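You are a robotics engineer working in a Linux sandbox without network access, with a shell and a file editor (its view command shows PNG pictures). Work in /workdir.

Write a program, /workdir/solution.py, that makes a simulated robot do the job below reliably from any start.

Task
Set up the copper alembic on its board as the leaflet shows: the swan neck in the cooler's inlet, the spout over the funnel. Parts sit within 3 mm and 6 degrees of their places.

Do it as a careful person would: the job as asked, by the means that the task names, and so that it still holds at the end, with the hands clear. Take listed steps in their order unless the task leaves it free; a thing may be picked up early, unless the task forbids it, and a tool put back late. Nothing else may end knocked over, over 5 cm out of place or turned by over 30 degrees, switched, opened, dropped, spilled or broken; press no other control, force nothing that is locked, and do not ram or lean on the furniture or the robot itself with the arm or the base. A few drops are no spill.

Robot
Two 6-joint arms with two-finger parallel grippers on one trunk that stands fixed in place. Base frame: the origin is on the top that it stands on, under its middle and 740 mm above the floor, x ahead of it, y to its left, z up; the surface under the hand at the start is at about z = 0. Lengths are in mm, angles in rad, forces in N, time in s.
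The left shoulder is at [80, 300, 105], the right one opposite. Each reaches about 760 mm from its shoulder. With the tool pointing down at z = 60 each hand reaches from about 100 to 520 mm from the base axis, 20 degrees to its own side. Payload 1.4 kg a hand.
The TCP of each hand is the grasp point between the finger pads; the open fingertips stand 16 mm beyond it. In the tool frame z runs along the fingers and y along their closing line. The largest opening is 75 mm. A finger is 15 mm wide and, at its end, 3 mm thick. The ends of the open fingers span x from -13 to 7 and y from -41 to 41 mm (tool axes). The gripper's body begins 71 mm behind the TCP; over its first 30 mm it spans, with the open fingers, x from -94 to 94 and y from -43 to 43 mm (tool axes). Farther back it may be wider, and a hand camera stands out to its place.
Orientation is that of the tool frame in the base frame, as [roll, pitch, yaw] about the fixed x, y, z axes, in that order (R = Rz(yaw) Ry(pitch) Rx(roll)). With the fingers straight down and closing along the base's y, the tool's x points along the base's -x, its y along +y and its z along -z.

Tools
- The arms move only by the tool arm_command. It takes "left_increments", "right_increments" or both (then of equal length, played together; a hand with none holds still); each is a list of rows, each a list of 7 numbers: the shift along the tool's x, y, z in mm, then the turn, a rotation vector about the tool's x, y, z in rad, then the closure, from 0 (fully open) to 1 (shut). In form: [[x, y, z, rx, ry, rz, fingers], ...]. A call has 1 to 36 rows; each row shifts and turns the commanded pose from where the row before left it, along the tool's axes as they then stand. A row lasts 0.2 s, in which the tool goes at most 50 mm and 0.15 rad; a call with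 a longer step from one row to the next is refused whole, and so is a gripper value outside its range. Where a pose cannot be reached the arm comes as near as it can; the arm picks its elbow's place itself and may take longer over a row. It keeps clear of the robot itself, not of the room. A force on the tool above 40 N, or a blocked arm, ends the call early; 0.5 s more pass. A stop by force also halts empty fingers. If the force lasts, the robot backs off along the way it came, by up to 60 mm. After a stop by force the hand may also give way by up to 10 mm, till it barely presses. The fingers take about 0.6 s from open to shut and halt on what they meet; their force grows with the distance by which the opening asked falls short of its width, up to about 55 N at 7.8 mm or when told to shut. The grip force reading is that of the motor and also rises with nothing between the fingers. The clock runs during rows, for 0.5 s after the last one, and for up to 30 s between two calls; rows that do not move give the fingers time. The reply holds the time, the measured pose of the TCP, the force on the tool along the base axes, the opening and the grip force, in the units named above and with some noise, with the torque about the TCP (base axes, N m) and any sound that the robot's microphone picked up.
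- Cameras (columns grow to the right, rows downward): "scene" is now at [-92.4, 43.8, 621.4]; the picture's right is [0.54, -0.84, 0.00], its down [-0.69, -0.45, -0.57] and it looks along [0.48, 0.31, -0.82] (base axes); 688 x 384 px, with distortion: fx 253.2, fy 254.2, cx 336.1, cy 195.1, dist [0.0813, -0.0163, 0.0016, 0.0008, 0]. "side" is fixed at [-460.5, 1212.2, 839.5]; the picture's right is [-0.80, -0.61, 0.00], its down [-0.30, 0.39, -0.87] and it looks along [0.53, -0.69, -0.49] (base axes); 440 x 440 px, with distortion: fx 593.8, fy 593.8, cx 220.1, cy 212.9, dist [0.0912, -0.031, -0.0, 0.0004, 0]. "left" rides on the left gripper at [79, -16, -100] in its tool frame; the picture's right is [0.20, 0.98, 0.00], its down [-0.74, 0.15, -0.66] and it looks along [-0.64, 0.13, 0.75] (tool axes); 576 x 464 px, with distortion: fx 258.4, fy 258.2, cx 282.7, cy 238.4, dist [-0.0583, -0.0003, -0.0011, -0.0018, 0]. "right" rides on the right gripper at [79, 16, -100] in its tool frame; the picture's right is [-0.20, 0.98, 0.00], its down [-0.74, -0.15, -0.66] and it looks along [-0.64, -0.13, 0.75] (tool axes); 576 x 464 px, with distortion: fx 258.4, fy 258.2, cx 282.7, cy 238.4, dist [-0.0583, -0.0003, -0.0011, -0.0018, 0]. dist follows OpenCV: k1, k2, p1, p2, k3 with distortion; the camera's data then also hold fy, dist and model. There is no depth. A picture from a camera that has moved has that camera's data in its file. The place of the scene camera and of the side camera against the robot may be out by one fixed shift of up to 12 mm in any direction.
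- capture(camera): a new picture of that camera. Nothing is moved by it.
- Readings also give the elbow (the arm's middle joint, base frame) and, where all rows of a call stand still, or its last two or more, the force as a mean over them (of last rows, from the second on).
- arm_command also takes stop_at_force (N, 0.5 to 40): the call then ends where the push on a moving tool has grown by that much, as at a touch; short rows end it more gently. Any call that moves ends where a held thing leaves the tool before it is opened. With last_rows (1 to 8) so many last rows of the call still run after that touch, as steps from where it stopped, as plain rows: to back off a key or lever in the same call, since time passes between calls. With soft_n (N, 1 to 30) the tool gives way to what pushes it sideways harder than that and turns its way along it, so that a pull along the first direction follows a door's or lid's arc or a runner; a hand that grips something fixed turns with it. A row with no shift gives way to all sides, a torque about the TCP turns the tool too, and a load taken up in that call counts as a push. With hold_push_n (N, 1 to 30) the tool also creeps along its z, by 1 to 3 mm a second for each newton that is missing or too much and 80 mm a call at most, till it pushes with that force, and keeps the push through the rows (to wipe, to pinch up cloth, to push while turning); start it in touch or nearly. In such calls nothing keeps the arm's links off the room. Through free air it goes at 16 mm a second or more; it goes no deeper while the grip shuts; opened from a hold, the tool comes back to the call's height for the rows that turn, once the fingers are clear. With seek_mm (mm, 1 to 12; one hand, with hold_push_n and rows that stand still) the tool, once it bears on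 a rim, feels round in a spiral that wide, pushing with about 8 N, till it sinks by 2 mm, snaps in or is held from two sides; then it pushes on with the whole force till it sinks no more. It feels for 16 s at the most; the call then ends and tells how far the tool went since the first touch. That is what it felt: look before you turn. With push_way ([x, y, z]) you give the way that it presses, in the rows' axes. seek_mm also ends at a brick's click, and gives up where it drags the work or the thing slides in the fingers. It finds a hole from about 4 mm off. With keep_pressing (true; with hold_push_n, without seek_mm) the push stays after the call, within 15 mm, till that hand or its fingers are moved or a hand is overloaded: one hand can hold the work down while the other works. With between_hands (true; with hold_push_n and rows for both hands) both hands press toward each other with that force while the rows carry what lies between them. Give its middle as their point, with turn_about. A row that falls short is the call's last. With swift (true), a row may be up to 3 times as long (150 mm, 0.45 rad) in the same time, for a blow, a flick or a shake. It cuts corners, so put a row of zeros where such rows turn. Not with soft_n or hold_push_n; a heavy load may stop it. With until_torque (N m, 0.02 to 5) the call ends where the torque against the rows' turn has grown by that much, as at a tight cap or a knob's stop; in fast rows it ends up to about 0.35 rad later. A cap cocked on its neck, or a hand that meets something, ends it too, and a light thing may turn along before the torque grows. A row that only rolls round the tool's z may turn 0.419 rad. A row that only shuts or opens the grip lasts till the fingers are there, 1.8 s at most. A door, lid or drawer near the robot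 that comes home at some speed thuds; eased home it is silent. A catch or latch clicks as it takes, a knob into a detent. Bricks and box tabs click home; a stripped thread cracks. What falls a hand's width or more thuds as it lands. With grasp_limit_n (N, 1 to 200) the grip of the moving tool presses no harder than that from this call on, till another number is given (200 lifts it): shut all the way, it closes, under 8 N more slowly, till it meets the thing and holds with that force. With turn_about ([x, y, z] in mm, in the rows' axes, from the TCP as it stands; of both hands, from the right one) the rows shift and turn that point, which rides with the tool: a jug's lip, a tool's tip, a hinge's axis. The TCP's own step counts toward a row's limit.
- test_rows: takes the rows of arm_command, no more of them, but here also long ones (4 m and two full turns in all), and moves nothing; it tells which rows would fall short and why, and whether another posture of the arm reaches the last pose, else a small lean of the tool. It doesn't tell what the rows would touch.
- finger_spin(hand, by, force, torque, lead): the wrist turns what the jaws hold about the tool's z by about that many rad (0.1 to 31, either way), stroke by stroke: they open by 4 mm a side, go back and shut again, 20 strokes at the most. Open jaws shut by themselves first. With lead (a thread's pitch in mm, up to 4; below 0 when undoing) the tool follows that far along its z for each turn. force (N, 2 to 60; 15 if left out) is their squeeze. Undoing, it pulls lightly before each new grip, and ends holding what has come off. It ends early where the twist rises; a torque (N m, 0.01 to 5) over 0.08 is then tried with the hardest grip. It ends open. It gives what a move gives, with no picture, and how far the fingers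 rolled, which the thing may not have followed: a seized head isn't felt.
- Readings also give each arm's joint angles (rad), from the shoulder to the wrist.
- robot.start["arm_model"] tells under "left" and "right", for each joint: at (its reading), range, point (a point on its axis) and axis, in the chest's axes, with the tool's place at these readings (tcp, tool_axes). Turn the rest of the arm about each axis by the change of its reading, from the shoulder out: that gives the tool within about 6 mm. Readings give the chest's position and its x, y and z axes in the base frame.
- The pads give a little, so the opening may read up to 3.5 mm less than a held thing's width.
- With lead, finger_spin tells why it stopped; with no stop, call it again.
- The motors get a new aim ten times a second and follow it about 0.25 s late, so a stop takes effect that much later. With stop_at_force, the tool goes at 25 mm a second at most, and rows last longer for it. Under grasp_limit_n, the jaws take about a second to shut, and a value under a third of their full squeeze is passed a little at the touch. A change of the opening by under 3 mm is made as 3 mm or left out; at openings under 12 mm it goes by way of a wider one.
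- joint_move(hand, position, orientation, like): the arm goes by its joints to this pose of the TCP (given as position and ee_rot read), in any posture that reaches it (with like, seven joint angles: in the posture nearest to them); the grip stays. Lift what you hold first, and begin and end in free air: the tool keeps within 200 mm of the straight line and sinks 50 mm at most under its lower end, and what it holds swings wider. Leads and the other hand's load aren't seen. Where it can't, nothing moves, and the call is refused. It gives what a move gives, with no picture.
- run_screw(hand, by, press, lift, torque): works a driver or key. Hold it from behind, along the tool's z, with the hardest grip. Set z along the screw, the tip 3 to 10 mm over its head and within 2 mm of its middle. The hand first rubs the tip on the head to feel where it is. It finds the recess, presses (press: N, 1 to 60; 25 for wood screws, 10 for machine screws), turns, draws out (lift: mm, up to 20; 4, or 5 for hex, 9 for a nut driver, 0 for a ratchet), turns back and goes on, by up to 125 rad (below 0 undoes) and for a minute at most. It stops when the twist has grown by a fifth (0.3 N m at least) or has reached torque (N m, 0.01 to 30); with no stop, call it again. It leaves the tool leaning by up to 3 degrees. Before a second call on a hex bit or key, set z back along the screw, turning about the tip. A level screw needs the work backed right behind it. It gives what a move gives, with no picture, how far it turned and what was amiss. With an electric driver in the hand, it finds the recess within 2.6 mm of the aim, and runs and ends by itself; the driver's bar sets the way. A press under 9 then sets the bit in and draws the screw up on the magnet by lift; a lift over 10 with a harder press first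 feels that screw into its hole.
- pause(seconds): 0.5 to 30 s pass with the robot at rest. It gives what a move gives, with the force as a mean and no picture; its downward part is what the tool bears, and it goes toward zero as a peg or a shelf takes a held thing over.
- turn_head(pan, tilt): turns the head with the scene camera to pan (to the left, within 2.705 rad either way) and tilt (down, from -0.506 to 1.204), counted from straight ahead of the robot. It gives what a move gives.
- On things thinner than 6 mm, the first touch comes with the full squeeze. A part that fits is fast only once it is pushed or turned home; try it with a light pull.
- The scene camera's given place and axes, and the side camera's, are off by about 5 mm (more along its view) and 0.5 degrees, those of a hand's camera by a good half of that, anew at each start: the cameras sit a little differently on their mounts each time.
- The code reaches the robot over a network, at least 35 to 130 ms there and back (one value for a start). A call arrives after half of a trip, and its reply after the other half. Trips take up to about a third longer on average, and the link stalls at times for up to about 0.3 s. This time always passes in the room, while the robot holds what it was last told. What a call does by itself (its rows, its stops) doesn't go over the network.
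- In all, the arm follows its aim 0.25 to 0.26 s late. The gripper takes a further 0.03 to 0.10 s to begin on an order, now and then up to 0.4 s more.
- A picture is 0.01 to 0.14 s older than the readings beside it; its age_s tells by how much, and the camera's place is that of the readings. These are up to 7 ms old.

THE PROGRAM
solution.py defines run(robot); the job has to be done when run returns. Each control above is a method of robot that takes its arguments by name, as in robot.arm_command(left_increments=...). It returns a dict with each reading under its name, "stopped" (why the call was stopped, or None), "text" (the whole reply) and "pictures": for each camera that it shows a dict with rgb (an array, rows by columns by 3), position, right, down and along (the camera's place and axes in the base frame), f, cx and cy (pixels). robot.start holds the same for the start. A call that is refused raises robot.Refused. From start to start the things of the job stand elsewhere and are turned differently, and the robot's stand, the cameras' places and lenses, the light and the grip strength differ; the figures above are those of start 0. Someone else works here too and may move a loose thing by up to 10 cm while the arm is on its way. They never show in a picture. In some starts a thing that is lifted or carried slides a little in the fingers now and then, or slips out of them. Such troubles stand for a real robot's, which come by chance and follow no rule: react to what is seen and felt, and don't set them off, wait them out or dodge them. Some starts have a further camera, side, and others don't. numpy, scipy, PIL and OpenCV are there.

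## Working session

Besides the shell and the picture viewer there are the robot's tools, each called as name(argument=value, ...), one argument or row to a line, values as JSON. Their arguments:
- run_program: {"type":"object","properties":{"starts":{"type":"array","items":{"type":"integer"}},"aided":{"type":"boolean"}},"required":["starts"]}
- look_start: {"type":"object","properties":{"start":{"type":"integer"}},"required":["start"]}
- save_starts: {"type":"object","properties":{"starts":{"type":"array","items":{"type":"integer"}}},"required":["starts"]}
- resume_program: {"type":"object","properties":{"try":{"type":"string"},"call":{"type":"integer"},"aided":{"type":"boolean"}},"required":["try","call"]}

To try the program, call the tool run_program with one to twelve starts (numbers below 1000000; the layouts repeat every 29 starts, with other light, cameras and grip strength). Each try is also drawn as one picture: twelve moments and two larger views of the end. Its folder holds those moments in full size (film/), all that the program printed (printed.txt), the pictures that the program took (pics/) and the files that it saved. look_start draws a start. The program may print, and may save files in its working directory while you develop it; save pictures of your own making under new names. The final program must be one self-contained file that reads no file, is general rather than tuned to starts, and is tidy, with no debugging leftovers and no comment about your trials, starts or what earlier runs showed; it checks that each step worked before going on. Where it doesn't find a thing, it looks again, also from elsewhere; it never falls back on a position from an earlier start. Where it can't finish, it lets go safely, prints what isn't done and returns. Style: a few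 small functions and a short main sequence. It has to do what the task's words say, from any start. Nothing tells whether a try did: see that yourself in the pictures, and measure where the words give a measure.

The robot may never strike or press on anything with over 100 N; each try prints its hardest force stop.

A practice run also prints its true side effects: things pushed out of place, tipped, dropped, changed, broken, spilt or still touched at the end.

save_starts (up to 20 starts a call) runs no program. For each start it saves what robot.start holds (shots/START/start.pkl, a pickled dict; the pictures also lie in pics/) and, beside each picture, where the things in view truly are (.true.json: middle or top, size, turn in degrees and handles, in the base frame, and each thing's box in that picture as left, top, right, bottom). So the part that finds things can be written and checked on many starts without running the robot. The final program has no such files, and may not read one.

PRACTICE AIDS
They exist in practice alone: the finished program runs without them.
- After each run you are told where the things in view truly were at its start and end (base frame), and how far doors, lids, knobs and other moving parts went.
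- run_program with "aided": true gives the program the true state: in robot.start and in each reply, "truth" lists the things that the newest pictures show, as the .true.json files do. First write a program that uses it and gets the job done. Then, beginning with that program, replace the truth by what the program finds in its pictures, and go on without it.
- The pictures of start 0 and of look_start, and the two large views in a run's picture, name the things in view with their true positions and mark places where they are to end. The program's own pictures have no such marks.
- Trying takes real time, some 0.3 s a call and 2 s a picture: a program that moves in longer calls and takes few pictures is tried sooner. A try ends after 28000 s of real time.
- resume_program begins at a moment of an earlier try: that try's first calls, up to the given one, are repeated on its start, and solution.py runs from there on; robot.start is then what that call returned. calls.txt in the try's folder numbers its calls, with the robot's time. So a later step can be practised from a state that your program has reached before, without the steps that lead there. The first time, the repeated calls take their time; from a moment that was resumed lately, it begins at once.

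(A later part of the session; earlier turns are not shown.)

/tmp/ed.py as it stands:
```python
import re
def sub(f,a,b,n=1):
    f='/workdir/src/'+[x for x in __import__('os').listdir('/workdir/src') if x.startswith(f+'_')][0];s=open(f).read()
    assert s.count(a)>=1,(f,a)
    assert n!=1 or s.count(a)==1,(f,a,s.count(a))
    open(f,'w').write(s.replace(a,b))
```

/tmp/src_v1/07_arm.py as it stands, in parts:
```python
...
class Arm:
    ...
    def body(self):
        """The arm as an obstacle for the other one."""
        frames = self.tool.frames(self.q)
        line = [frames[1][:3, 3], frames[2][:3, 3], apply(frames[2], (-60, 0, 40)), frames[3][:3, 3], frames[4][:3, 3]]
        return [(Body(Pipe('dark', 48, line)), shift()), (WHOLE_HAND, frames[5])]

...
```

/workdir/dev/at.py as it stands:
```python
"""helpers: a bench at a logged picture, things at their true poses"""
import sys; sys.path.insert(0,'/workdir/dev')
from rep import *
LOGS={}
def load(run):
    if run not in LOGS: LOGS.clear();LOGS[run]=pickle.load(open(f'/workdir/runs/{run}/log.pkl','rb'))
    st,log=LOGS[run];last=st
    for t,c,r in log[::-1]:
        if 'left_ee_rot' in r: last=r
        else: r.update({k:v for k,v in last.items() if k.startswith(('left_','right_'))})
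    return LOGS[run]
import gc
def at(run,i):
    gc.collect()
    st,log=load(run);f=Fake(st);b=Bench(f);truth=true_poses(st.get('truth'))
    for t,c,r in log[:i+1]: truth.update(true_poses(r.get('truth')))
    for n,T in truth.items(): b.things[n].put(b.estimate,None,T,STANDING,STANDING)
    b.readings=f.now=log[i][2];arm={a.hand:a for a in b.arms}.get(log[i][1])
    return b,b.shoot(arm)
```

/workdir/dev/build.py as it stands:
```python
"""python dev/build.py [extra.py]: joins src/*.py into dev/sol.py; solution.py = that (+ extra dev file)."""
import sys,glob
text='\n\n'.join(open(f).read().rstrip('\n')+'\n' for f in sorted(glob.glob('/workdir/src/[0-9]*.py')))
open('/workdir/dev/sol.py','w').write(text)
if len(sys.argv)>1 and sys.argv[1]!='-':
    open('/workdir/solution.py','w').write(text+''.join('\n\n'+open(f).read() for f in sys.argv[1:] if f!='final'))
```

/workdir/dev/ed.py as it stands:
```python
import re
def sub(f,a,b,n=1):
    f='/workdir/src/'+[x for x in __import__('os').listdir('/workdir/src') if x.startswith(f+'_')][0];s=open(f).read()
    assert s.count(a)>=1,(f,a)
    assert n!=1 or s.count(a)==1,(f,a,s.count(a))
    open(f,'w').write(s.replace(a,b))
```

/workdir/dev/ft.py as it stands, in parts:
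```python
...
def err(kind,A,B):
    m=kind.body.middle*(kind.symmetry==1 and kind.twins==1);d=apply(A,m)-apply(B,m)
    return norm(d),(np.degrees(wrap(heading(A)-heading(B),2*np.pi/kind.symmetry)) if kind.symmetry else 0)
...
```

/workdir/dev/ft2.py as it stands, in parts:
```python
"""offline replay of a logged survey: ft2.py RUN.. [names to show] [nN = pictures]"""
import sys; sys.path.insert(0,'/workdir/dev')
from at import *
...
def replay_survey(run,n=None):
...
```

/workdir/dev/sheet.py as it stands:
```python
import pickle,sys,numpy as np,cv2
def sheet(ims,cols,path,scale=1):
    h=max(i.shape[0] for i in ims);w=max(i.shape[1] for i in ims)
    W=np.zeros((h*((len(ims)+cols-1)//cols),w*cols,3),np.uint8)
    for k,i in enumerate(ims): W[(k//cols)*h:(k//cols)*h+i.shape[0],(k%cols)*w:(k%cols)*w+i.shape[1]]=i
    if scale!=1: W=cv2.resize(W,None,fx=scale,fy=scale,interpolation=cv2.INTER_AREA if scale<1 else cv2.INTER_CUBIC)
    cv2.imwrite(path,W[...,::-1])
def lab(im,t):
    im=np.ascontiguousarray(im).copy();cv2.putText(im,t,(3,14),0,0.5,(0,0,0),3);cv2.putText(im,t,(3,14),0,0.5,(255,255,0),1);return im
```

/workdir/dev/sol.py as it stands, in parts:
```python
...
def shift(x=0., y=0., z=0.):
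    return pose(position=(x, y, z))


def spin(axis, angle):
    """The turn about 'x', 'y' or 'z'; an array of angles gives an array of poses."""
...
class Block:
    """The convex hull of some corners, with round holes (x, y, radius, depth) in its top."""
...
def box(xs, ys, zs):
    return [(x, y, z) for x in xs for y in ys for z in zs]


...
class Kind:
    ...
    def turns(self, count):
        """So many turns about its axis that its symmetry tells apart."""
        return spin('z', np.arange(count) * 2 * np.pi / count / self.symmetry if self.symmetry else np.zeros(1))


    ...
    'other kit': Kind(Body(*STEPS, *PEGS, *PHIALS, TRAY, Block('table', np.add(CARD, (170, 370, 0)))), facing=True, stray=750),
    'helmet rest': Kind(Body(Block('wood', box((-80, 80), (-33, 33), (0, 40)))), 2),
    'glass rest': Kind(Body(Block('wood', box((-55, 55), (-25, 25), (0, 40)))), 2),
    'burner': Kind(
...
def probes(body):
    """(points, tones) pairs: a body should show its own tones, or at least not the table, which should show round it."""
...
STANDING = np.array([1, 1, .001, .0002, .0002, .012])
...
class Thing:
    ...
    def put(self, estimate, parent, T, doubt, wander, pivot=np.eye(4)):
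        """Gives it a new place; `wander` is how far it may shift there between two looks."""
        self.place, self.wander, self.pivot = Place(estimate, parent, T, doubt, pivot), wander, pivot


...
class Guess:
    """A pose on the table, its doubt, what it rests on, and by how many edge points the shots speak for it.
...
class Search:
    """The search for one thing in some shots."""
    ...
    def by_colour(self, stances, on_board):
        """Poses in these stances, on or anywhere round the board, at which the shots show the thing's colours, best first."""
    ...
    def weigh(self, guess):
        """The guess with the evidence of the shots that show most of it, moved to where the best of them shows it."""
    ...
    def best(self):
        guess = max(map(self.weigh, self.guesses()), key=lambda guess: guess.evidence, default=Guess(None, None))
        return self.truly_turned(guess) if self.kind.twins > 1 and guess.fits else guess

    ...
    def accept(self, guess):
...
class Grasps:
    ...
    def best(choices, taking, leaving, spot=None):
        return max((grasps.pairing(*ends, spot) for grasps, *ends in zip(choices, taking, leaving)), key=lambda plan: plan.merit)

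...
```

View /tmp/a.png

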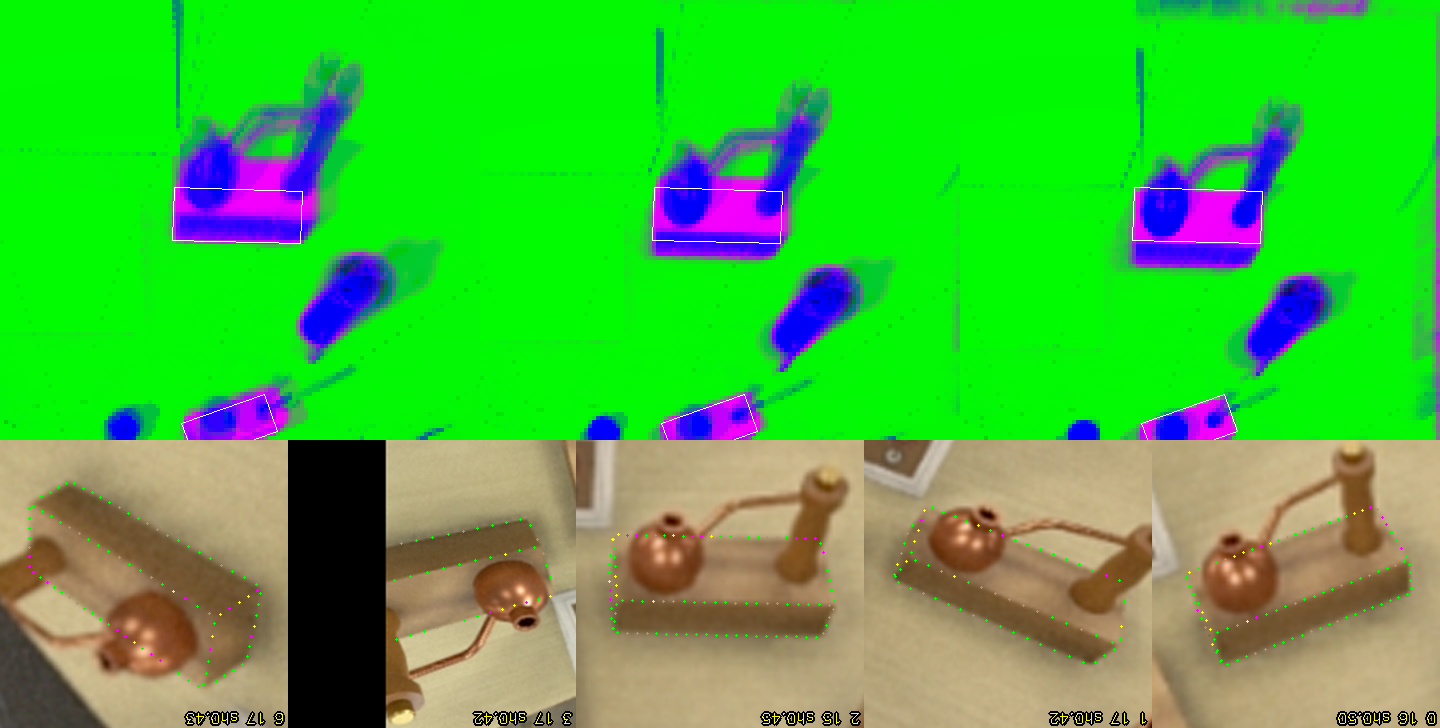

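```bash
cd /workdir; cat > /tmp/t.py <<'EOF'
import sys; sys.path.insert(0,'/workdir/dev')
from ft2 import *
for run in sys.argv[1:]:
    b,shots,truth=replay_survey(run);out=[]
    for n in('pot',):
        S=Search(b,b.things[n],shots);S.accept(S.best())
    for n in('helmet rest','glass rest'):
        t=b.things[n];out.append('|')
        if n not in truth: continue
        S=Search(b,t,shots)
        for tone in('wood','wood brass','wood brass copper'):
            t.body.shapes[0].tone=tone;probes.cache_clear();S.layers={}
            spots=list(islice(filter(S.has_room,S.by_colour(t.kind.turns(36 if n[0]=='h' else 32),0)),8))
            E=[err(t.kind,T,truth[n]) for T in spots];k=min(range(len(E)),key=lambda i:E[i][0]+abs(E[i][1])/2)
            g=S.weigh(Guess(truth[n],np.r_[10,10,STANDING[2:5],.1]))
            out.append('#%d %2.0f/%3.0f e%3.0f '%(k,*E[k],g.evidence))
        t.body.shapes[0].tone='wood';probes.cache_clear()
        t.put(b.estimate,None,truth[n],STANDING,STANDING)
    print(run,*out,flush=True)
EOF
export OMP_NUM_THREADS=1 OPENBLAS_NUM_THREADS=1; ulimit -v 1900000; (timeout 560 python /tmp/t.py 029_start129 029_start128 029_start132 029_start134 029_start153 029_start156 023_start102 023_start104 023_start110 023_start89 023_start91 > /tmp/o1 2>&1 &  timeout 560 python /tmp/t.py 025_start122 025_start123 025_start124 025_start126 025_start127 025_start131 023_start95 021_start66 021_start72 021_start73 021_start82 >/tmp/o2 2>&1; wait); cat /tmp/o1 /tmp/o2
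```

```text
029_start129 | #0  8/-31 e 87  #0  3/-31 e 88  #0  8/-11 e 87  | #0  5/ -3 e 57  #0  5/ -3 e 57  #0  1/ -3 e 58 
029_start128 | #0  2/  0 e 49  #0  2/  0 e 69  #0  3/  0 e 69  | #0  3/ 10 e 45  #0  3/ 10 e 45  #0  3/ -2 e 45 
029_start132 | #0  4/ -2 e 84  #0  7/ -2 e 84  #0  6/ -2 e 84  | #0  8/ -9 e 74  #0  3/  2 e 74  #0  6/ -4 e 74 
029_start134 | #0  6/ -4 e 90  #0  6/ -4 e 90  #0  6/ -4 e 90  | #0  3/ -3 e 44  #0  3/ -3 e 44  #0  8/ -3 e 44 
029_start153 | #1  5/  3 e 55  #1  5/  3 e 55  #0  5/  3 e 55  | #0  8/  5 e 53  #0  8/  5 e 54  #0  8/  5 e 53 
029_start156 | #0  8/ -5 e104  #0  3/ -5 e104  #0  3/ -5 e104  | #0  4/ -5 e 89  #0  4/ -5 e 88  #0  4/ -5 e 88 
023_start102 | #0  9/  3 e 91  #0  7/ -2 e 91  #0  3/ -2 e 91  | #0  6/ -2 e 65  #0  6/ -2 e 65  #0  6/ -2 e 65 
023_start104 | #0  9/-12 e 88  #0  9/-12 e 88  #0  9/-12 e 88  | #1  7/  8 e 41  #0  2/  2 e 49  #0  2/  2 e 50 
023_start110 | #0  8/ -5 e 97  #0  8/ -5 e 97  #0  8/ -5 e 97  | #0  4/  0 e 72  #0  4/ -5 e 72  #0  1/  6 e 72 
023_start89 | #0  6/ -4 e 84  #0  6/ -4 e 84  #0  6/ -4 e 84  | #0  7/ -9 e 45  #0  2/ -9 e 44  #1  2/ -9 e 44 
023_start91 | #0  0/ -3 e 77  #0  0/ -3 e 77  #0  0/ -3 e 77  | #0  5/ -9 e 68  #0  2/ -3 e 68  #0  2/ -3 e 68 
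025_start122 | #0  5/  2 e 69  #0  5/  2 e 69  #0  1/ -3 e 69  | #0  2/ -2 e 70  #0  2/ -2 e 70  #0  2/ -2 e 70 
025_start123 | #0 16/-58 e 72  #0 16/-58 e 71  #0 16/-58 e 71  | #0  5/ -3 e 37  #0  5/ -3 e 42  #0  5/ -3 e 42 
025_start124 | #0  3/  3 e 76  #0  3/  3 e 76  #0  5/  3 e 76  | #0  3/ -7 e 81  #0  3/ -7 e 81  #0  3/ -7 e 81 
025_start126 | #0  2/ -3 e 80  #0  2/ -3 e 80  #0  2/ -3 e 80  | #0  5/ -5 e 58  #0  5/ -5 e 57  #0  5/ -5 e 57 
025_start127 | #0  8/ -5 e 71  #0  1/ -5 e 71  #0  1/ -5 e 71  | #0  1/ -5 e 72  #0  4/ -5 e 72  #0  1/ -5 e 72 
025_start131 | #0  3/  3 e 87  #0  3/ -2 e 87  #0  3/ -2 e 87  | #0  1/ -2 e 65  #0  1/ -2 e 64  #0  1/ -2 e 64 
023_start95 | #0  3/  3 e 68  #0  3/  3 e 70  #0 12/ -2 e 69  | #0  7/ -6 e 68  #0  7/ -6 e 67  #0  7/ -6 e 68 
021_start66 | #0 11/  2 e 57  #0 11/  2 e 74  #1 11/ -3 e 79  | #0  5/ 16 e 69  #0  1/  4 e 69  #0  1/  4 e 69 
021_start72 | #1 23/ 26 e 75  #1 23/ 26 e 75  #0 30/-84 e 74  | #0  3/  2 e 61  #0  3/  2 e 61  #0  3/  2 e 61 
021_start73 | #0  2/  3 e 83  #0  2/  3 e 83  #0  2/  3 e 83  | #0  3/ -2 e 60  #0  3/ -2 e 60  #0  3/ -2 e 60 
021_start82 | #0 18/ -8 e109  #0 18/ -8 e108  #3 34/ 27 e108  | #0  3/  5 e 54  #0  3/  5 e 54  #0  3/ -1 e 54 
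```

```bash
cd /workdir; cat > /tmp/e.py <<'EOF'
import sys; sys.path.insert(0,'/workdir/dev')
from ed import sub
sub('09','''            variants = spin('z', np.linspace(-.6, .6, 5)) if kind.symmetry == 2 else [shift()]
            found += [Guess(T @ turn, doubt) for T in islice(spots, max(2, (10 if kind.facing else 6) // len(stances))) for turn in variants]
''','''            count, variants = (4, kind.turns(10)) if kind.symmetry == 2 else (6 if kind.support else 10, [shift()])
            found += [Guess(T @ turn, doubt) for T in islice(spots, max(2, count // len(stances))) for turn in variants]
''')
sub('03',"Block('wood', box((-80, 80)","Block('wood brass', box((-80, 80)")
sub('03',"Block('wood', box((-55, 55)","Block('wood brass', box((-55, 55)")
EOF
python /tmp/e.py; python dev/build.py
export OMP_NUM_THREADS=1 OPENBLAS_NUM_THREADS=1; ulimit -v 1900000; (timeout 560 python dev/ft2.py 029_start129 021_start72 021_start82 023_start104 > /tmp/o1 2>&1 &  timeout 560 python dev/ft2.py 025_start123 029_start153 021_start66 023_start89 >/tmp/o2 2>&1; wait); cat /tmp/o1 /tmp/o2
```

```text
029_start129 8 other :6/-0(91|91,53) pot:3(121|121,28) tripod:3/-0(269|269,-43) helmet:2/-1(90|90,23) pillar:2(94|94,72) helmet:4/-0(130|130,99) glass :1/-0(58|58,11) cooler:1/1(52|108,20) column:4(69|69,-51) sieve:5(76|76,-1) bottle:1(99|99,-6) funnel:1(100|100,-70) thermo:1(65|65,11) burner:3(71|71,-1) 70s
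021_start72 8 other :3/0(153|153,97) pot:2(116|116,31) tripod:1/0(226|255,-9) helmet:1/0(75|75,24) pillar:2(76|76,60) helmet:2/0(88|88,75) glass :1/1(61|61,2) cooler:4/-3(61|77,5) column:3(133|133,-47) sieve:2(63|63,-41) bottle:3(52|52,-7) funnel:3(61|61,-51) thermo:2(49|49,8) burner:1(49|49,-9) 66s
021_start82 11 other :8/-0(245|245,128) pot:4(174|174,44) tripod:1/-0(319|326,-125) helmet:3/-0(111|111,7) pillar:4(114|114,55) helmet:3/0(206|206,26) glass :3/0(55|55,-1) cooler:5/-0(75|162,2) column:3(178|178,-81) sieve:4(113|113,-37) bottle:2(141|141,-7) funnel:3(75|75,-40) thermo:3(72|72,6) burner:2(60|60,-2) 75s
023_start104 11 other :5/0(126|126,72) pot:4(144|144,60) tripod:3/1(283|323,-34) helmet:2/0(89|89,14) pillar:3(127|127,50) helmet:3/1(154|154,21) glass :2/1(50|50,7) !!cooler:999/0(0|147,-1) column:3(84|84,24) sieve:4(117|117,-34) bottle:3(61|61,-1) funnel:2(67|67,-64) thermo:4(50|50,-3) burner:4(69|69,1) 81s
025_start123 8 other :2/-0(144|144,70) pot:2(93|93,29) tripod:2/-0(220|220,-11) helmet:3/-0(72|72,6) pillar:4(84|84,60) helmet:3/-0(104|104,69) glass :1/-1(42|42,4) cooler:3/-0(70|82,1) column:2(117|117,-19) sieve:3(64|64,-43) bottle:1(79|79,-11) funnel:2(66|66,-38) thermo:3(49|49,5) burner:3(62|62,-1) 68s
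029_start153 10 other :6/-0(192|192,0) pot:3(138|138,28) tripod:1/-1(233|233,-5) helmet:2/-0(58|58,7) pillar:4(111|111,48) helmet:2/-0(114|114,67) glass :1/-1(51|51,2) cooler:3/-0(61|143,6) column:1(162|162,-43) sieve:2(93|93,-7) bottle:3(78|78,-14) funnel:0(71|71,-62) thermo:2(65|65,8) burner:1(42|42,1) 76s
021_start66 10 other :6/-0(197|197,115) pot:3(92|92,0) tripod:1/-1(308|330,-21) helmet:2/0(79|79,2) pillar:2(67|67,32) helmet:2/-0(123|123,51) glass :2/-1(71|71,16) cooler:3/-1(84|171,-7) column:1(140|140,-68) sieve:1(72|72,-31) bottle:1(93|93,12) funnel:7(67|67,-47) thermo:3(65|65,-10) burner:1(84|84,-3) 75s
023_start89 8 other :1/-0(90|90,40) pot:2(53|53,24) tripod:2/0(249|249,-3) helmet:3/0(84|84,23) pillar:2(85|85,53) helmet:2/1(116|116,82) glass :5/-0(47|-11,47) cooler:7/0(69|122,-20) column:7(90|90,-16) sieve:6(64|64,-12) bottle:5(73|73,-1) funnel:5(108|108,-58) thermo:5(58|58,18) burner:7(56|56,7) 72s
```

```bash
cd /workdir; python dev/build.py dev/watch.py
```

```text
(no output)
```

run_program(
  starts=[136,137,138,139,140,141,142,143,144,158],
  aided=true,
)

```text
start 136: the simulator could not run this start; take another

start 137: the simulator could not run this start; take another

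start 138: the simulator could not run this start; take another

start 139: the program ran to its end; ended at 1330 s after 762 calls; force stops 0; side effects: none; picture: runs/030_start139/film.png
truly, at the start (base frame, mm): still board middle [333.0, 196.0, 12.0], turned -94.0 degrees; spirit burner middle [527.0, 569.0, 26.0], turned -99.0 degrees; burner tripod middle [315.0, 443.0, 40.0], turned -60.0 degrees; copper pot middle [102.0, 472.0, 46.0], turned -73.0 degrees; herb sieve middle [248.0, 573.0, 21.0], turned 111.0 degrees; herb column middle [354.0, 562.0, 31.0], turned -173.0 degrees; cooler pillar middle [402.0, -112.0, 84.0], turned -94.0 degrees; receiver bottle middle [183.0, 114.0, 30.0], turned 162.0 degrees; small funnel middle [180.0, 0.0, 42.0], turned -129.0 degrees; coil cooler middle [288.0, -216.0, 50.0], turned -28.0 degrees; swan neck helmet middle [496.0, -211.0, 30.0], turned -14.0 degrees; still thermometer middle [143.0, -47.0, 58.0], turned -129.0 degrees; leaflet middle [559.0, 254.0, 133.0], turned -91.0 degrees; helmet rest middle [406.0, -57.0, 20.0], turned -94.0 degrees; glass rest middle [161.0, -23.0, 20.0], turned -129.0 degrees; stepped side middle [430.0, 715.0, 92.0], turned 180.0 degrees
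truly, at the end (base frame, mm): still board middle [333.0, 196.0, 12.0], turned -94.0 degrees; spirit burner middle [358.0, 263.0, 41.0], turned -143.0 degrees; burner tripod middle [359.0, 263.0, 51.0], turned -95.0 degrees; copper pot middle [359.0, 264.0, 129.0], turned 171.0 degrees; herb column middle [359.0, 263.0, 197.0], turned 140.0 degrees; cooler pillar middle [347.0, 119.0, 67.0], turned -64.0 degrees; receiver bottle middle [290.0, 124.0, 45.0], turned 158.0 degrees; small funnel middle [291.0, 124.0, 77.0], turned -94.0 degrees; coil cooler middle [331.0, 121.0, 163.0], turned -95.0 degrees; swan neck helmet middle [353.0, 203.0, 240.0], turned -94.0 degrees; still thermometer middle [358.0, 263.0, 298.0], turned -43.0 degrees
The alembic is set up.
calls 762 pics 185 1951s

start 140: the program did not end by itself; ended at 107 s after 30 calls; force stops 0; side effects: none; picture: runs/030_start140/film.png
truly, at the start (base frame, mm): still board middle [279.0, -319.0, 12.0], turned 9.0 degrees; spirit burner middle [86.0, -117.0, 26.0], turned -63.0 degrees; burner tripod middle [265.0, -128.0, 40.0], turned -58.0 degrees; copper pot middle [261.0, 96.0, 46.0], turned -120.0 degrees; herb sieve middle [458.0, -1.0, 21.0], turned -176.0 degrees; herb column middle [435.0, -102.0, 31.0], turned -56.0 degrees; cooler pillar middle [404.0, -684.0, 84.0], turned -88.0 degrees; receiver bottle middle [250.0, -472.0, 30.0], turned -97.0 degrees; small funnel middle [155.0, -506.0, 42.0], turned -107.0 degrees; coil cooler middle [168.0, -675.0, 50.0], turned 141.0 degrees; swan neck helmet middle [407.0, -603.0, 30.0], turned -180.0 degrees; still thermometer middle [138.0, -564.0, 58.0], turned -107.0 degrees; essence phial middle [369.0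, 275.0, 38.0], turned -90.0 degrees; essence phial middle [369.0, 335.0, 38.0], turned -90.0 degrees; essence phial middle [369.0, 215.0, 38.0], turned -90.0 degrees; essence phial middle [307.0, 275.0, 38.0], turned -90.0 degrees
truly, at the end (base frame, mm): still board middle [279.0, -319.0, 12.0], turned 9.0 degrees; spirit burner middle [86.0, -117.0, 26.0], turned -63.0 degrees; burner tripod middle [265.0, -128.0, 40.0], turned -58.0 degrees; copper pot middle [261.0, 96.0, 46.0], turned -120.0 degrees; herb sieve middle [458.0, -1.0, 21.0], turned -176.0 degrees; herb column middle [435.0, -102.0, 31.0], turned -56.0 degrees; cooler pillar middle [404.0, -684.0, 84.0], turned -88.0 degrees; receiver bottle middle [250.0, -472.0, 30.0], turned -97.0 degrees; small funnel middle [155.0, -506.0, 42.0], turned -107.0 degrees; coil cooler middle [168.0, -675.0, 50.0], turned 141.0 degrees; swan neck helmet middle [407.0, -603.0, 30.0], turned -180.0 degrees; still thermometer middle [138.0, -564.0, 58.0], turned -107.0 degrees; essence phial middle [307.0, 275.0, 38.0], turned -90.0 degrees; essence phial middle [369.0, 275.0, 38.0], turned -90.0 degrees; essence phial middle [307.0, 335.0, 38.0], turned -90.0 degrees; essence phial middle [369.0, 335.0, 38.0], turned -90.0 degrees

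start 141: the simulator could not run this start; take another

start 142: the simulator could not run this start; take another

start 143: the program ran to its end; ended at 3046 s after 1160 calls; force stops 0; side effects: none; picture: runs/030_start143/film.png
truly, at the start (base frame, mm): still board middle [292.0, 189.0, 12.0], turned -40.0 degrees; spirit burner middle [124.0, 391.0, 26.0], turned -110.0 degrees; burner tripod middle [343.0, 420.0, 40.0], turned -165.0 degrees; copper pot middle [50.0, 547.0, 46.0], turned 99.0 degrees; herb sieve middle [164.0, 638.0, 21.0], turned -59.0 degrees; herb column middle [528.0, 549.0, 31.0], turned 109.0 degrees; cooler pillar middle [377.0, -163.0, 84.0], turned -88.0 degrees; receiver bottle middle [69.0, -133.0, 30.0], turned 143.0 degrees; small funnel middle [230.0, -7.0, 42.0], turned -95.0 degrees; coil cooler middle [284.0, -168.0, 50.0], turned -179.0 degrees; swan neck helmet middle [540.0, -145.0, 30.0], turned -75.0 degrees; still thermometer middle [225.0, -66.0, 58.0], turned -95.0 degrees; leaflet middle [558.0, 203.0, 133.0], turned -90.0 degrees; helmet rest middle [375.0, -108.0, 20.0], turned -88.0 degrees; glass rest middle [228.0, -37.0, 20.0], turned -95.0 degrees; stepped side middle [430.0, 715.0, 92.0], turned 180.0 degrees
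truly, at the end (base frame, mm): still board middle [292.0, 189.0, 12.0], turned -40.0 degrees; spirit burner middle [252.0, 249.0, 41.0], turned 109.0 degrees; burner tripod middle [252.0, 249.0, 51.0], turned -160.0 degrees; copper pot middle [252.0, 249.0, 129.0], turned -11.0 degrees; herb sieve middle [252.0, 249.0, 180.0], turned -149.0 degrees; herb column middle [252.0, 249.0, 197.0], turned 33.0 degrees; cooler pillar middle [360.0, 153.0, 67.0], turned -53.0 degrees; receiver bottle middle [325.0, 111.0, 45.0], turned -54.0 degrees; small funnel middle [325.0, 112.0, 77.0], turned -100.0 degrees; coil cooler middle [346.0, 136.0, 162.0], turned -40.0 degrees; swan neck helmet middle [294.0, 206.0, 240.0], turned -46.0 degrees; still thermometer middle [225.0, -67.0, 58.0], turned -95.0 degrees; leaflet middle [558.0, 203.0, 133.0], turned -90.0 degrees
cooler: the cooler is not seen
helmet: the helmet is not seen
helmet: the helmet is not seen
helmet: the helmet is not seen
helmet: the helmet is not seen
helmet: the helmet is not seen
helmet: the helmet is not seen
helmet: the helmet is not seen
helmet: the helmet is not seen
helmet: the helmet is not seen
helmet: the helmet is not seen
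Stopped: the helmet could not be seated. Not in place: helmet, thermometer
calls 1160 pics 306 3340s

start 144: the simulator could not run this start; take another

start 158: the program ran to its end; ended at 1279 s after 697 calls; force stops 0; side effects: none; picture: runs/030_start158/film.png
truly, at the start (base frame, mm): still board middle [259.0, 207.0, 12.0], turned 97.0 degrees; spirit burner middle [405.0, 349.0, 26.0], turned 129.0 degrees; burner tripod middle [289.0, 440.0, 40.0], turned -118.0 degrees; copper pot middle [93.0, 545.0, 46.0], turned 134.0 degrees; herb sieve middle [497.0, 528.0, 21.0], turned -76.0 degrees; herb column middle [354.0, 630.0, 31.0], turned 125.0 degrees; cooler pillar middle [373.0, -99.0, 84.0], turned -85.0 degrees; receiver bottle middle [266.0, -4.0, 30.0], turned -125.0 degrees; small funnel middle [137.0, 14.0, 42.0], turned -60.0 degrees; coil cooler middle [184.0, -154.0, 50.0], turned -79.0 degrees; swan neck helmet middle [467.0, -266.0, 30.0], turned -77.0 degrees; still thermometer middle [167.0, -38.0, 58.0], turned -60.0 degrees; leaflet middle [591.0, 158.0, 133.0], turned -90.0 degrees; helmet rest middle [369.0, -44.0, 20.0], turned -85.0 degrees; glass rest middle [152.0, -12.0, 20.0], turned -60.0 degrees; stepped side middle [430.0, 715.0, 92.0], turned 180.0 degrees
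truly, at the end (base frame, mm): still board middle [259.0, 207.0, 12.0], turned 97.0 degrees; spirit burner middle [248.0, 135.0, 41.0], turned -113.0 degrees; burner tripod middle [248.0, 135.0, 51.0], turned -142.0 degrees; copper pot middle [249.0, 135.0, 129.0], turned 1.0 degrees; herb sieve middle [248.0, 135.0, 180.0], turned -148.0 degrees; herb column middle [248.0, 135.0, 197.0], turned 74.0 degrees; cooler pillar middle [229.0, 279.0, 67.0], turned 2.0 degrees; receiver bottle middle [285.0, 286.0, 45.0], turned -89.0 degrees; small funnel middle [285.0, 286.0, 77.0], turned 19.0 degrees; coil cooler middle [245.0, 281.0, 163.0], turned 98.0 degrees; swan neck helmet middle [240.0, 195.0, 240.0], turned 97.0 degrees; still thermometer middle [248.0, 135.0, 298.0], turned -20.0 degrees
The alembic is set up.
calls 697 pics 169 1844s
```

```bash
cd /workdir; ls runs/030*; cat runs/030_start140/printed.txt; tail -5 runs/030_start140/calls.txt | cut -c1-200; free -m; dmesg 2>/dev/null | tail -5; cat /sys/fs/cgroup/memory.events /sys/fs/cgroup/memory.peak /sys/fs/cgroup/memory.max 2>/dev/null; df -h /workdir | tail -1
```

```text
runs/030_start136:
pics
printed.txt
solution.py

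runs/030_start137:
pics
printed.txt
solution.py

runs/030_start138:
pics
printed.txt
solution.py

runs/030_start139:
calls.txt
film
film.png
log.pkl
pics
printed.txt
solution.py
trace.txt

runs/030_start140:
calls.txt
film
film.png
pics
printed.txt
solution.py

runs/030_start141:
pics
printed.txt
solution.py

runs/030_start142:
pics
printed.txt
solution.py

runs/030_start143:
calls.txt
film
film.png
log.pkl
pics
printed.txt
solution.py
trace.txt

runs/030_start144:
pics
printed.txt
solution.py

runs/030_start158:
calls.txt
film
film.png
log.pkl
pics
printed.txt
solution.py
trace.txt
26 93.2 s capture
27 95.8 s arm_command
28 101.4 s arm_command
29 101.7 s capture
30 107.0 s arm_command
               total        used        free      shared  buff/cache   available
Mem:            3984         367        3200          13         653        3617
Swap:              0           0           0
/dev/vda        252G   13G   69G  16% /
```

```bash
cd /workdir; cat runs/030_start143/printed.txt; grep -n -A90 "take helmet" runs/030_start143/trace.txt | head -150
```

```text
cooler: the cooler is not seen
helmet: the helmet is not seen
helmet: the helmet is not seen
helmet: the helmet is not seen
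helmet: the helmet is not seen
helmet: the helmet is not seen
helmet: the helmet is not seen
helmet: the helmet is not seen
helmet: the helmet is not seen
helmet: the helmet is not seen
helmet: the helmet is not seen
Stopped: the helmet could not be seated. Not in place: helmet, thermometer
calls 1160 pics 306 3340s
170:-- take helmet call 581 pic 146
171-   plan right merit 0.55 tilt 70 Grip(y=0, z=70, width=21, opening=44, merit=1.0, roll=0.0) False
172--- put helmet call 595 pic 151
173-   plan merit 0.78 False
174-   side 4.30 height 46.76 1
175-   side 1.54 height 13.79 1
176-   side 0.71 height 21.68 1
177-   side 1.13 height 0.06 1
178-   release side 0.28 height -0.14 force [1.1, 2.4, -0.1]
179:-- take helmet call 648 pic 157
180-   plan right merit 0.67 tilt 70 Grip(y=0, z=70, width=21, opening=44, merit=1.0, roll=0.0) False
181--- put helmet call 667 pic 162
182-   plan merit 0.82 False
183-   side 0.98 height 44.83 1
184-   side 1.80 height 17.15 1
185-   side 0.65 height 20.30 1
186-   side 1.65 height 3.61 1
187-   side 0.90 height 0.81 1
188-   release side 0.83 height 0.73 force [0.4, 2.6, -0.3]
189:-- take helmet call 728 pic 169
190-   plan right merit 0.67 tilt 70 Grip(y=0, z=70, width=21, opening=44, merit=1.0, roll=0.0) False
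191--- put helmet call 746 pic 174
192-   plan merit 0.82 False
193-   side 1.37 height 46.26 1
194-   side 1.57 height 19.03 1
195-   side 0.76 height 18.67 1
196-   side 0.50 height 5.65 1
197-   side 0.76 height 1.53 1
198-   release side 0.22 height 0.83 force [-0.6, 1.0, 0.7]
199:-- take helmet call 798 pic 181
200-   plan right merit 0.67 tilt 70 Grip(y=0, z=70, width=21, opening=44, merit=1.0, roll=0.0) False
201--- put helmet call 817 pic 186
202-   plan merit 0.82 False
203-   side 0.79 height 43.23 1
204-   side 0.71 height 17.18 1
205-   side 0.99 height 2.77 1
206-   release side 1.59 height 1.77 force [-0.4, -1.1, -1.7]
207--- seek helmet rest call 866 pic 197
208-   guess 112 [ 373.3 -110.7    0.    92. ] on None
209--- seek helmet call 866 pic 197
210-   guess -21 [ 338.2 -160.9   21.    79.2] on None
211-   guess -13 [ 336.7 -161.1   22.3   75. ] on None
212-   guess -30 [ 336.6 -161.2   21.9   75.1] on None
213-   guess -47 [ 343.4 -164.5   20.1   67.2] on None
214-   guess -47 [ 365.2 -155.1    1.8   88.7] on None
215-   guess -46 [345.1 -59.   -1.  -76.6] on None
216-   guess -48 [ 365.6 -155.     1.7   88.7] on None
217--- seek glass rest call 884 pic 203
218-   guess 72 [225.1 -37.9   0.   84.6] on None
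219--- seek thermometer call 884 pic 203
220-   guess 77 [221.7 -68.5   8.3 -95.1] on glass rest
221--- recover the helmet is not seen call 884 pic 203
222--- seek helmet call 890 pic 206
223-   guess 20 [ 341.5 -160.8   20.4   72.8] on None
224-   guess 17 [ 337.  -161.1   21.7   75.3] on None
225-   guess 6 [ 336.6 -160.8   22.7   75.5] on None
226-   guess -7 [ 265.5 -421.3   18.8  -79.3] on None
227-   guess -16 [ 337.3 -160.5   21.    75.8] on None
228-   guess -14 [ 263.3 -424.8   19.4  -88.4] on None
229-   guess -5 [ 270.2 -401.    20.3  -81.3] on None
230--- recover the helmet is not seen call 908 pic 212
231--- seek helmet call 914 pic 215
232-   guess 21 [ 337.3 -161.    21.7   81.8] on None
233-   guess 12 [ 332.7 -159.    22.5   73.8] on None
234-   guess -14 [ 361.2 -158.2   -4.8   84.1] on None
235-   guess -11 [ 264.  -402.2   20.9  -79. ] on None
236-   guess -31 [ 332.6 -159.    22.8   73.9] on None
237-   guess -12 [ 262.4 -424.3   21.   -79.4] on None
238-   guess -56 [346.7 -59.4  -1.  -63.1] on None
239--- recover the helmet is not seen call 932 pic 221
240--- seek helmet call 938 pic 224
241-   guess 16 [ 340.4 -160.4   20.9   72.6] on None
242-   guess 13 [ 337.2 -160.5   23.5   69.9] on None
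243-   guess 3 [ 341.1 -163.    19.4   72.4] on None
244-   guess 1 [ 262.3 -403.3   19.4  -79.7] on None
245-   guess -8 [195.  745.   -1.8  -5. ] on None
246-   guess -5 [240.  726.8  21.3  -0.8] on None
247-   guess 2 [ 262.5 -403.3   19.3  -79.4] on None
248--- recover the helmet is not seen call 958 pic 230
249--- seek helmet call 964 pic 233
250-   guess 22 [ 343.5 -164.    17.7   73. ] on None
251-   guess 11 [ 339.8 -161.9   19.9   76.7] on None
252-   guess 2 [ 264.6 -403.7   18.2  -79.3] on None
253-   guess 2 [ 340.7 -161.3   20.1   72.3] on None
254-   guess -1 [ 340.8 -161.5   20.2   72.3] on None
255-   guess -19 [ 357.9 -154.3   -1.3   81.7] on None
256-   guess -33 [ 337.8 -161.1   11.2   85.8] on None
257--- recover the helmet is not seen call 982 pic 239
258--- seek helmet call 988 pic 242
259-   guess 18 [340.8 -45.7  18.9 -78.8] on None
260-   guess -7 [339.1 -45.7  18.9 -76.9] on None
261-   guess -16 [ 342.8 -163.8   18.9   72.7] on None
262-   guess -3 [ 272.4 -402.1   17.6  -79.9] on None
263-   guess 1 [227.1 778.8  23.7  70.3] on None
264-   guess -16 [ 65.  670.   -1.8 -84.9] on None
265-   guess -7 [ 263.7 -426.8   19.2  -80.3] on None
266--- seek helmet rest call 1022 pic 255
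267-   guess 113 [ 372.2 -110.3    0.    92.3] on None
268--- seek helmet call 1022 pic 255
269-   guess 13 [ 358.3 -150.1   -0.2   85.2] on None
270-   guess -1 [ 356.9 -156.8   -0.2   79.4] on None
271-   guess -15 [ 345.4 -177.3   -4.    77.1] on None
272-   guess -38 [ 356.5 -184.4   -5.2   85.9] on None
273-   guess -36 [ 351.8 -170.7   15.8   80.2] on None
274-   guess -36 [ 356.5 -184.2   -4.8   85.8] on None
275-   guess -29 [ 353.3 -163.    -3.3   88.1] on None
276--- seek glass rest call 1040 pic 261
277-   guess 75 [224.3 -36.3   0.   84.5] on None
278--- seek thermometer call 1040 pic 261
279-   guess 81 [221.6 -65.4   8.6 -95.2] on glass rest
280--- recover the helmet is not seen call 1040 pic 261
281--- seek helmet call 1046 pic 264
282-   guess 20 [ 342.3 -162.4   18.9   82.4] on None
283-   guess 12 [ 339.9 -162.1   21.9   75.3] on None
284-   guess 1 [ 358.7 -154.8   -3.3   92.1] on None
285-   guess -16 [ 273.8 -417.8    0.5  -82.8] on None
286-   guess -13 [ 273.8 -417.9    0.5  -83. ] on None
287-   guess -40 [336.4 -42.5  21.6 -69.5] on None
288-   guess -4 [ 679.3  641.1   11.  -122. ] on None
289--- recover the helmet is not seen call 1064 pic 270
```

```bash
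cd /workdir; cat dev/pics.py dev/tru.py dev/views.py; export OMP_NUM_THREADS=1 OPENBLAS_NUM_THREADS=1; ulimit -v 1900000; timeout 200 python dev/tru.py 030_start143 helmet 146:200; timeout 200 python dev/pics.py 030_start143 helmet 4 1 149:161
```

```text
"""python dev/pics.py RUN tagprefix [cols] [scale] [first:last]: contact sheet of logged pictures"""
import sys,pickle; sys.path.insert(0,'/workdir/dev')
from sheet import *
st,log=pickle.load(open(f'/workdir/runs/{sys.argv[1]}/log.pkl','rb'))
ims=[lab(r['pictures'][c]['rgb'][::-1,::-1] if c in('left','right') else r['pictures'][c]['rgb'],f'{i} {t} {c}') for i,(t,c,r) in enumerate(log) if any(t.startswith(p) for p in sys.argv[2].split(','))]
if len(sys.argv)>5: ims=ims[slice(*[int(x) if x else None for x in sys.argv[5].split(':')])]
sheet(ims,int(sys.argv[3]) if len(sys.argv)>3 else 4,'/tmp/a.png',float(sys.argv[4]) if len(sys.argv)>4 else .7)
"""python dev/tru.py RUN name a:b -> the truth of a thing at each picture"""
import sys; sys.path.insert(0,'/workdir/dev')
from at import *
st,log=load(sys.argv[1]);a,b=map(int,sys.argv[3].split(':'));last=None
for i,(tag,c,r) in list(enumerate(log))[a:b]:
    for t in r.get('truth') or ():
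        if sys.argv[2] in t['name']:
            s=(t['centre'],t['yaw'],t['tilt'])
            if s!=last: print(i+1,tag,c,*s,'widths',r['left_width'],r['right_width'])
            last=s;break
"""python dev/views.py name RUN.. -> /tmp/views_name.pkl: near views of a thing with its fitted pose"""
import sys; sys.path.insert(0,'/workdir/dev')
from at import *
name=sys.argv[1];V=[]
for run in sys.argv[2:]:
    st,log=load(run);last={}
    for i,(tag,c,r) in enumerate(log):
        if c=='scene' or name not in true_poses(r.get('truth')) or not (name in tag or len(sys.argv)<0 or 'helmet' in tag or 'thermo' in tag): continue
        b,shot=at(run,i);t=b.things[name];exp=inv(shot.pose)@b.pose(t)
        if norm(exp[:3,3])>330 or (c in last and norm(last[c]-inv(exp)[:3,3])<25): continue
        last[c]=inv(exp)[:3,3];hid=b.hiding(shot,t);sw=adjoint(exp)*np.array([10,10,10,.06,.06,.001])
        body=Body(*[s for s in t.body.shapes if isinstance(s,Lathe)])
        m=track(shot.picture,body,exp,sw@sw.T,hid)
        if m.quality<.4 or m.count<80: continue
        T=m.T@spin('z',heading(inv(m.T)@exp));E=outline(shot.picture,t.body.details,T,hid+[(t.body,T)],1.5)
        if len(E)<25: continue
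        V.append(dict(run=run,i=i,data=r['pictures'][c],T=T,hid=[(x,y) for x,y in hid if norm(y[:3,3])<500]))
pickle.dump(V,open(f'/tmp/views_{name}.pkl','wb'));print(len(V))
147 take helmet scene [540.0, -145.0, 30.0] -75.0 6 widths 73.3 44.3
151 take helmet right [536.0, -147.0, 45.0] -75.0 7 widths 73.3 19.9
152 put helmet right [297.0, 206.0, 285.0] -40.0 2 widths 73.3 19.9
153 put helmet right [297.0, 212.0, 253.0] -40.0 0 widths 73.3 19.9
154 put helmet right [298.0, 212.0, 261.0] -40.0 0 widths 73.3 19.9
155 put helmet right [298.0, 212.0, 241.0] -40.0 0 widths 73.3 19.9
156 put helmet right [298.0, 212.0, 240.0] -40.0 0 widths 73.3 35.9
162 take helmet right [296.0, 208.0, 259.0] -40.0 2 widths 73.3 19.9
163 put helmet right [297.0, 210.0, 284.0] -41.0 0 widths 73.3 19.9
164 put helmet right [299.0, 210.0, 257.0] -41.0 0 widths 73.3 19.9
165 put helmet right [297.0, 210.0, 260.0] -41.0 1 widths 73.3 19.9
166 put helmet right [296.0, 209.0, 244.0] -41.0 1 widths 73.3 19.9
167 put helmet right [296.0, 210.0, 241.0] -41.0 0 widths 73.3 19.9
168 put helmet right [296.0, 211.0, 240.0] -41.0 0 widths 73.3 35.9
174 take helmet right [295.0, 208.0, 257.0] -41.0 2 widths 73.3 19.9
175 put helmet right [296.0, 209.0, 286.0] -41.0 0 widths 73.3 19.9
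176 put helmet right [297.0, 209.0, 259.0] -41.0 1 widths 73.3 19.9
177 put helmet right [296.0, 210.0, 258.0] -41.0 0 widths 73.3 19.9
178 put helmet right [295.0, 209.0, 246.0] -41.0 1 widths 73.3 19.9
179 put helmet right [295.0, 210.0, 242.0] -41.0 0 widths 73.3 19.9
180 put helmet right [296.0, 210.0, 240.0] -41.0 0 widths 73.3 35.9
186 take helmet right [295.0, 207.0, 258.0] -40.0 2 widths 73.3 20.1
187 put helmet right [296.0, 209.0, 283.0] -41.0 0 widths 73.3 20.1
188 put helmet right [295.0, 209.0, 257.0] -42.0 0 widths 73.3 20.1
189 put helmet right [296.0, 210.0, 240.0] -42.0 0 widths 73.3 20.1
190 put helmet right [297.0, 211.0, 240.0] -42.0 0 widths 73.3 36.1Traceback (most recent call last):
  File "/workdir/dev/pics.py", line 7, in <module>
    sheet(ims,int(sys.argv[3]) if len(sys.argv)>3 else 4,'/tmp/a.png',float(sys.argv[4]) if len(sys.argv)>4 else .7)
    ~~~~~^^^^^^^^^^^^^^^^^^^^^^^^^^^^^^^^^^^^^^^^^^^^^^^^^^^^^^^^^^^^^^^^^^^^^^^^^^^^^^^^^^^^^^^^^^^^^^^^^^^^^^^^^^^
  File "/workdir/dev/sheet.py", line 3, in sheet
    h=max(i.shape[0] for i in ims);w=max(i.shape[1] for i in ims)
ValueError: max() iterable argument is empty
```

```bash
cd /workdir; export OMP_NUM_THREADS=1 OPENBLAS_NUM_THREADS=1; ulimit -v 1900000; timeout 200 python dev/tru.py 030_start143 helmet 190:306; timeout 200 python dev/tru.py 030_start143 cooler 135:306;  timeout 200 python dev/pics.py 030_start143 "" 4 .9 149:161; sed -n 125,170p runs/030_start143/trace.txt
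```

```text
191 put helmet scene [297.0, 211.0, 240.0] -42.0 0 widths 73.3 36.1
260 seek helmet left [299.0, 197.0, 239.0] -43.0 3 widths 73.3 36.1
261 seek helmet right [294.0, 206.0, 240.0] -46.0 0 widths 73.3 36.1
136 put cooler left [362.0, 155.0, 67.0] -53.0 0 widths 57.4 53.2
142 put cooler left [362.0, 155.0, 67.0] -53.0 1 widths 57.4 53.2
144 put cooler left [362.0, 155.0, 67.0] -53.0 0 widths 73.3 53.2
155 put helmet right [362.0, 156.0, 67.0] -53.0 0 widths 73.3 19.9
156 put helmet right [362.0, 155.0, 67.0] -53.0 0 widths 73.3 35.9
260 seek helmet left [362.0, 151.0, 68.0] -53.0 4 widths 73.3 36.1
261 seek helmet right [360.0, 153.0, 67.0] -53.0 3 widths 73.3 36.1
      weak funnel 254 0.48 slip 5 pic 118
   side 5.43 height 58.03 1
      weak funnel 253 0.49 slip 5 pic 119
   side 1.46 height 24.88 1
      weak funnel 252 0.50 slip 5 pic 120
   side 0.38 height 23.04 1
      weak funnel 231 0.47 slip 5 pic 121
   side 1.18 height 1.10 1
   release side 0.06 height 0.08 force [0.1, 1.1, -0.4]
   DONE funnel est [-0.1 -0.6 -0.2  0.1 -0. ] true [ 74.8 -37.8  55. ] 1570s unknowns 296
-- take cooler call 504 pic 123
   plan left merit 0.77 tilt 35 Grip(y=0, z=64, width=58, opening=75.0, merit=1.0, roll=0.0) False
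      weak cooler 272 0.48 slip 3 pic 125
      weak cooler 380 0.06 slip 3 pic 126
      weak cooler 373 0.06 slip 1 pic 126
      weak cooler 356 0.10 slip 5 pic 126
-- recover the cooler is not seen call 512 pic 126
-- seek cooler call 519 pic 129
   guess 64 [ 204.4 -165.4    0.  -177.4] on None
-- take cooler call 521 pic 130
   plan left merit 0.73 tilt 42 Grip(y=0, z=64, width=58, opening=75.0, merit=1.0, roll=0.0) False
      weak cooler 267 0.48 slip 3 pic 132
      weak cooler 369 0.51 slip 3 pic 133
      weak cooler 434 0.58 slip 3 pic 134
      weak cooler 470 0.56 slip 3 pic 135
-- put cooler call 540 pic 135
   plan merit 0.87 False
      weak cooler 468 0.61 slip 3 pic 137
      weak cooler 109 0.58 slip 3 pic 137
      weak cooler 110 0.60 slip 5 pic 137
   side 6.49 height 45.49 2
      weak cooler 468 0.56 slip 3 pic 139
      weak cooler 99 0.59 slip 3 pic 139
   side 1.19 height 15.36 2
      weak cooler 468 0.57 slip 3 pic 141
      weak cooler 95 0.60 slip 3 pic 141
      weak cooler 97 0.61 slip 5 pic 141
   side 0.47 height 16.06 2
      weak cooler 466 0.60 slip 3 pic 143
      weak cooler 96 0.60 slip 3 pic 143
   side 0.47 height 1.24 2
   release side 0.11 height 0.75 force [0.1, -0.7, -1.2]
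      weak cooler 438 0.61 slip 3 pic 145
      weak cooler 133 0.60 slip 3 pic 145
   DONE cooler est [ 0.2  0.5 -0.   0.3  0. ] true [ 76.4  18.4 113. ] 1716s unknowns 326
-- take helmet call 581 pic 146
```

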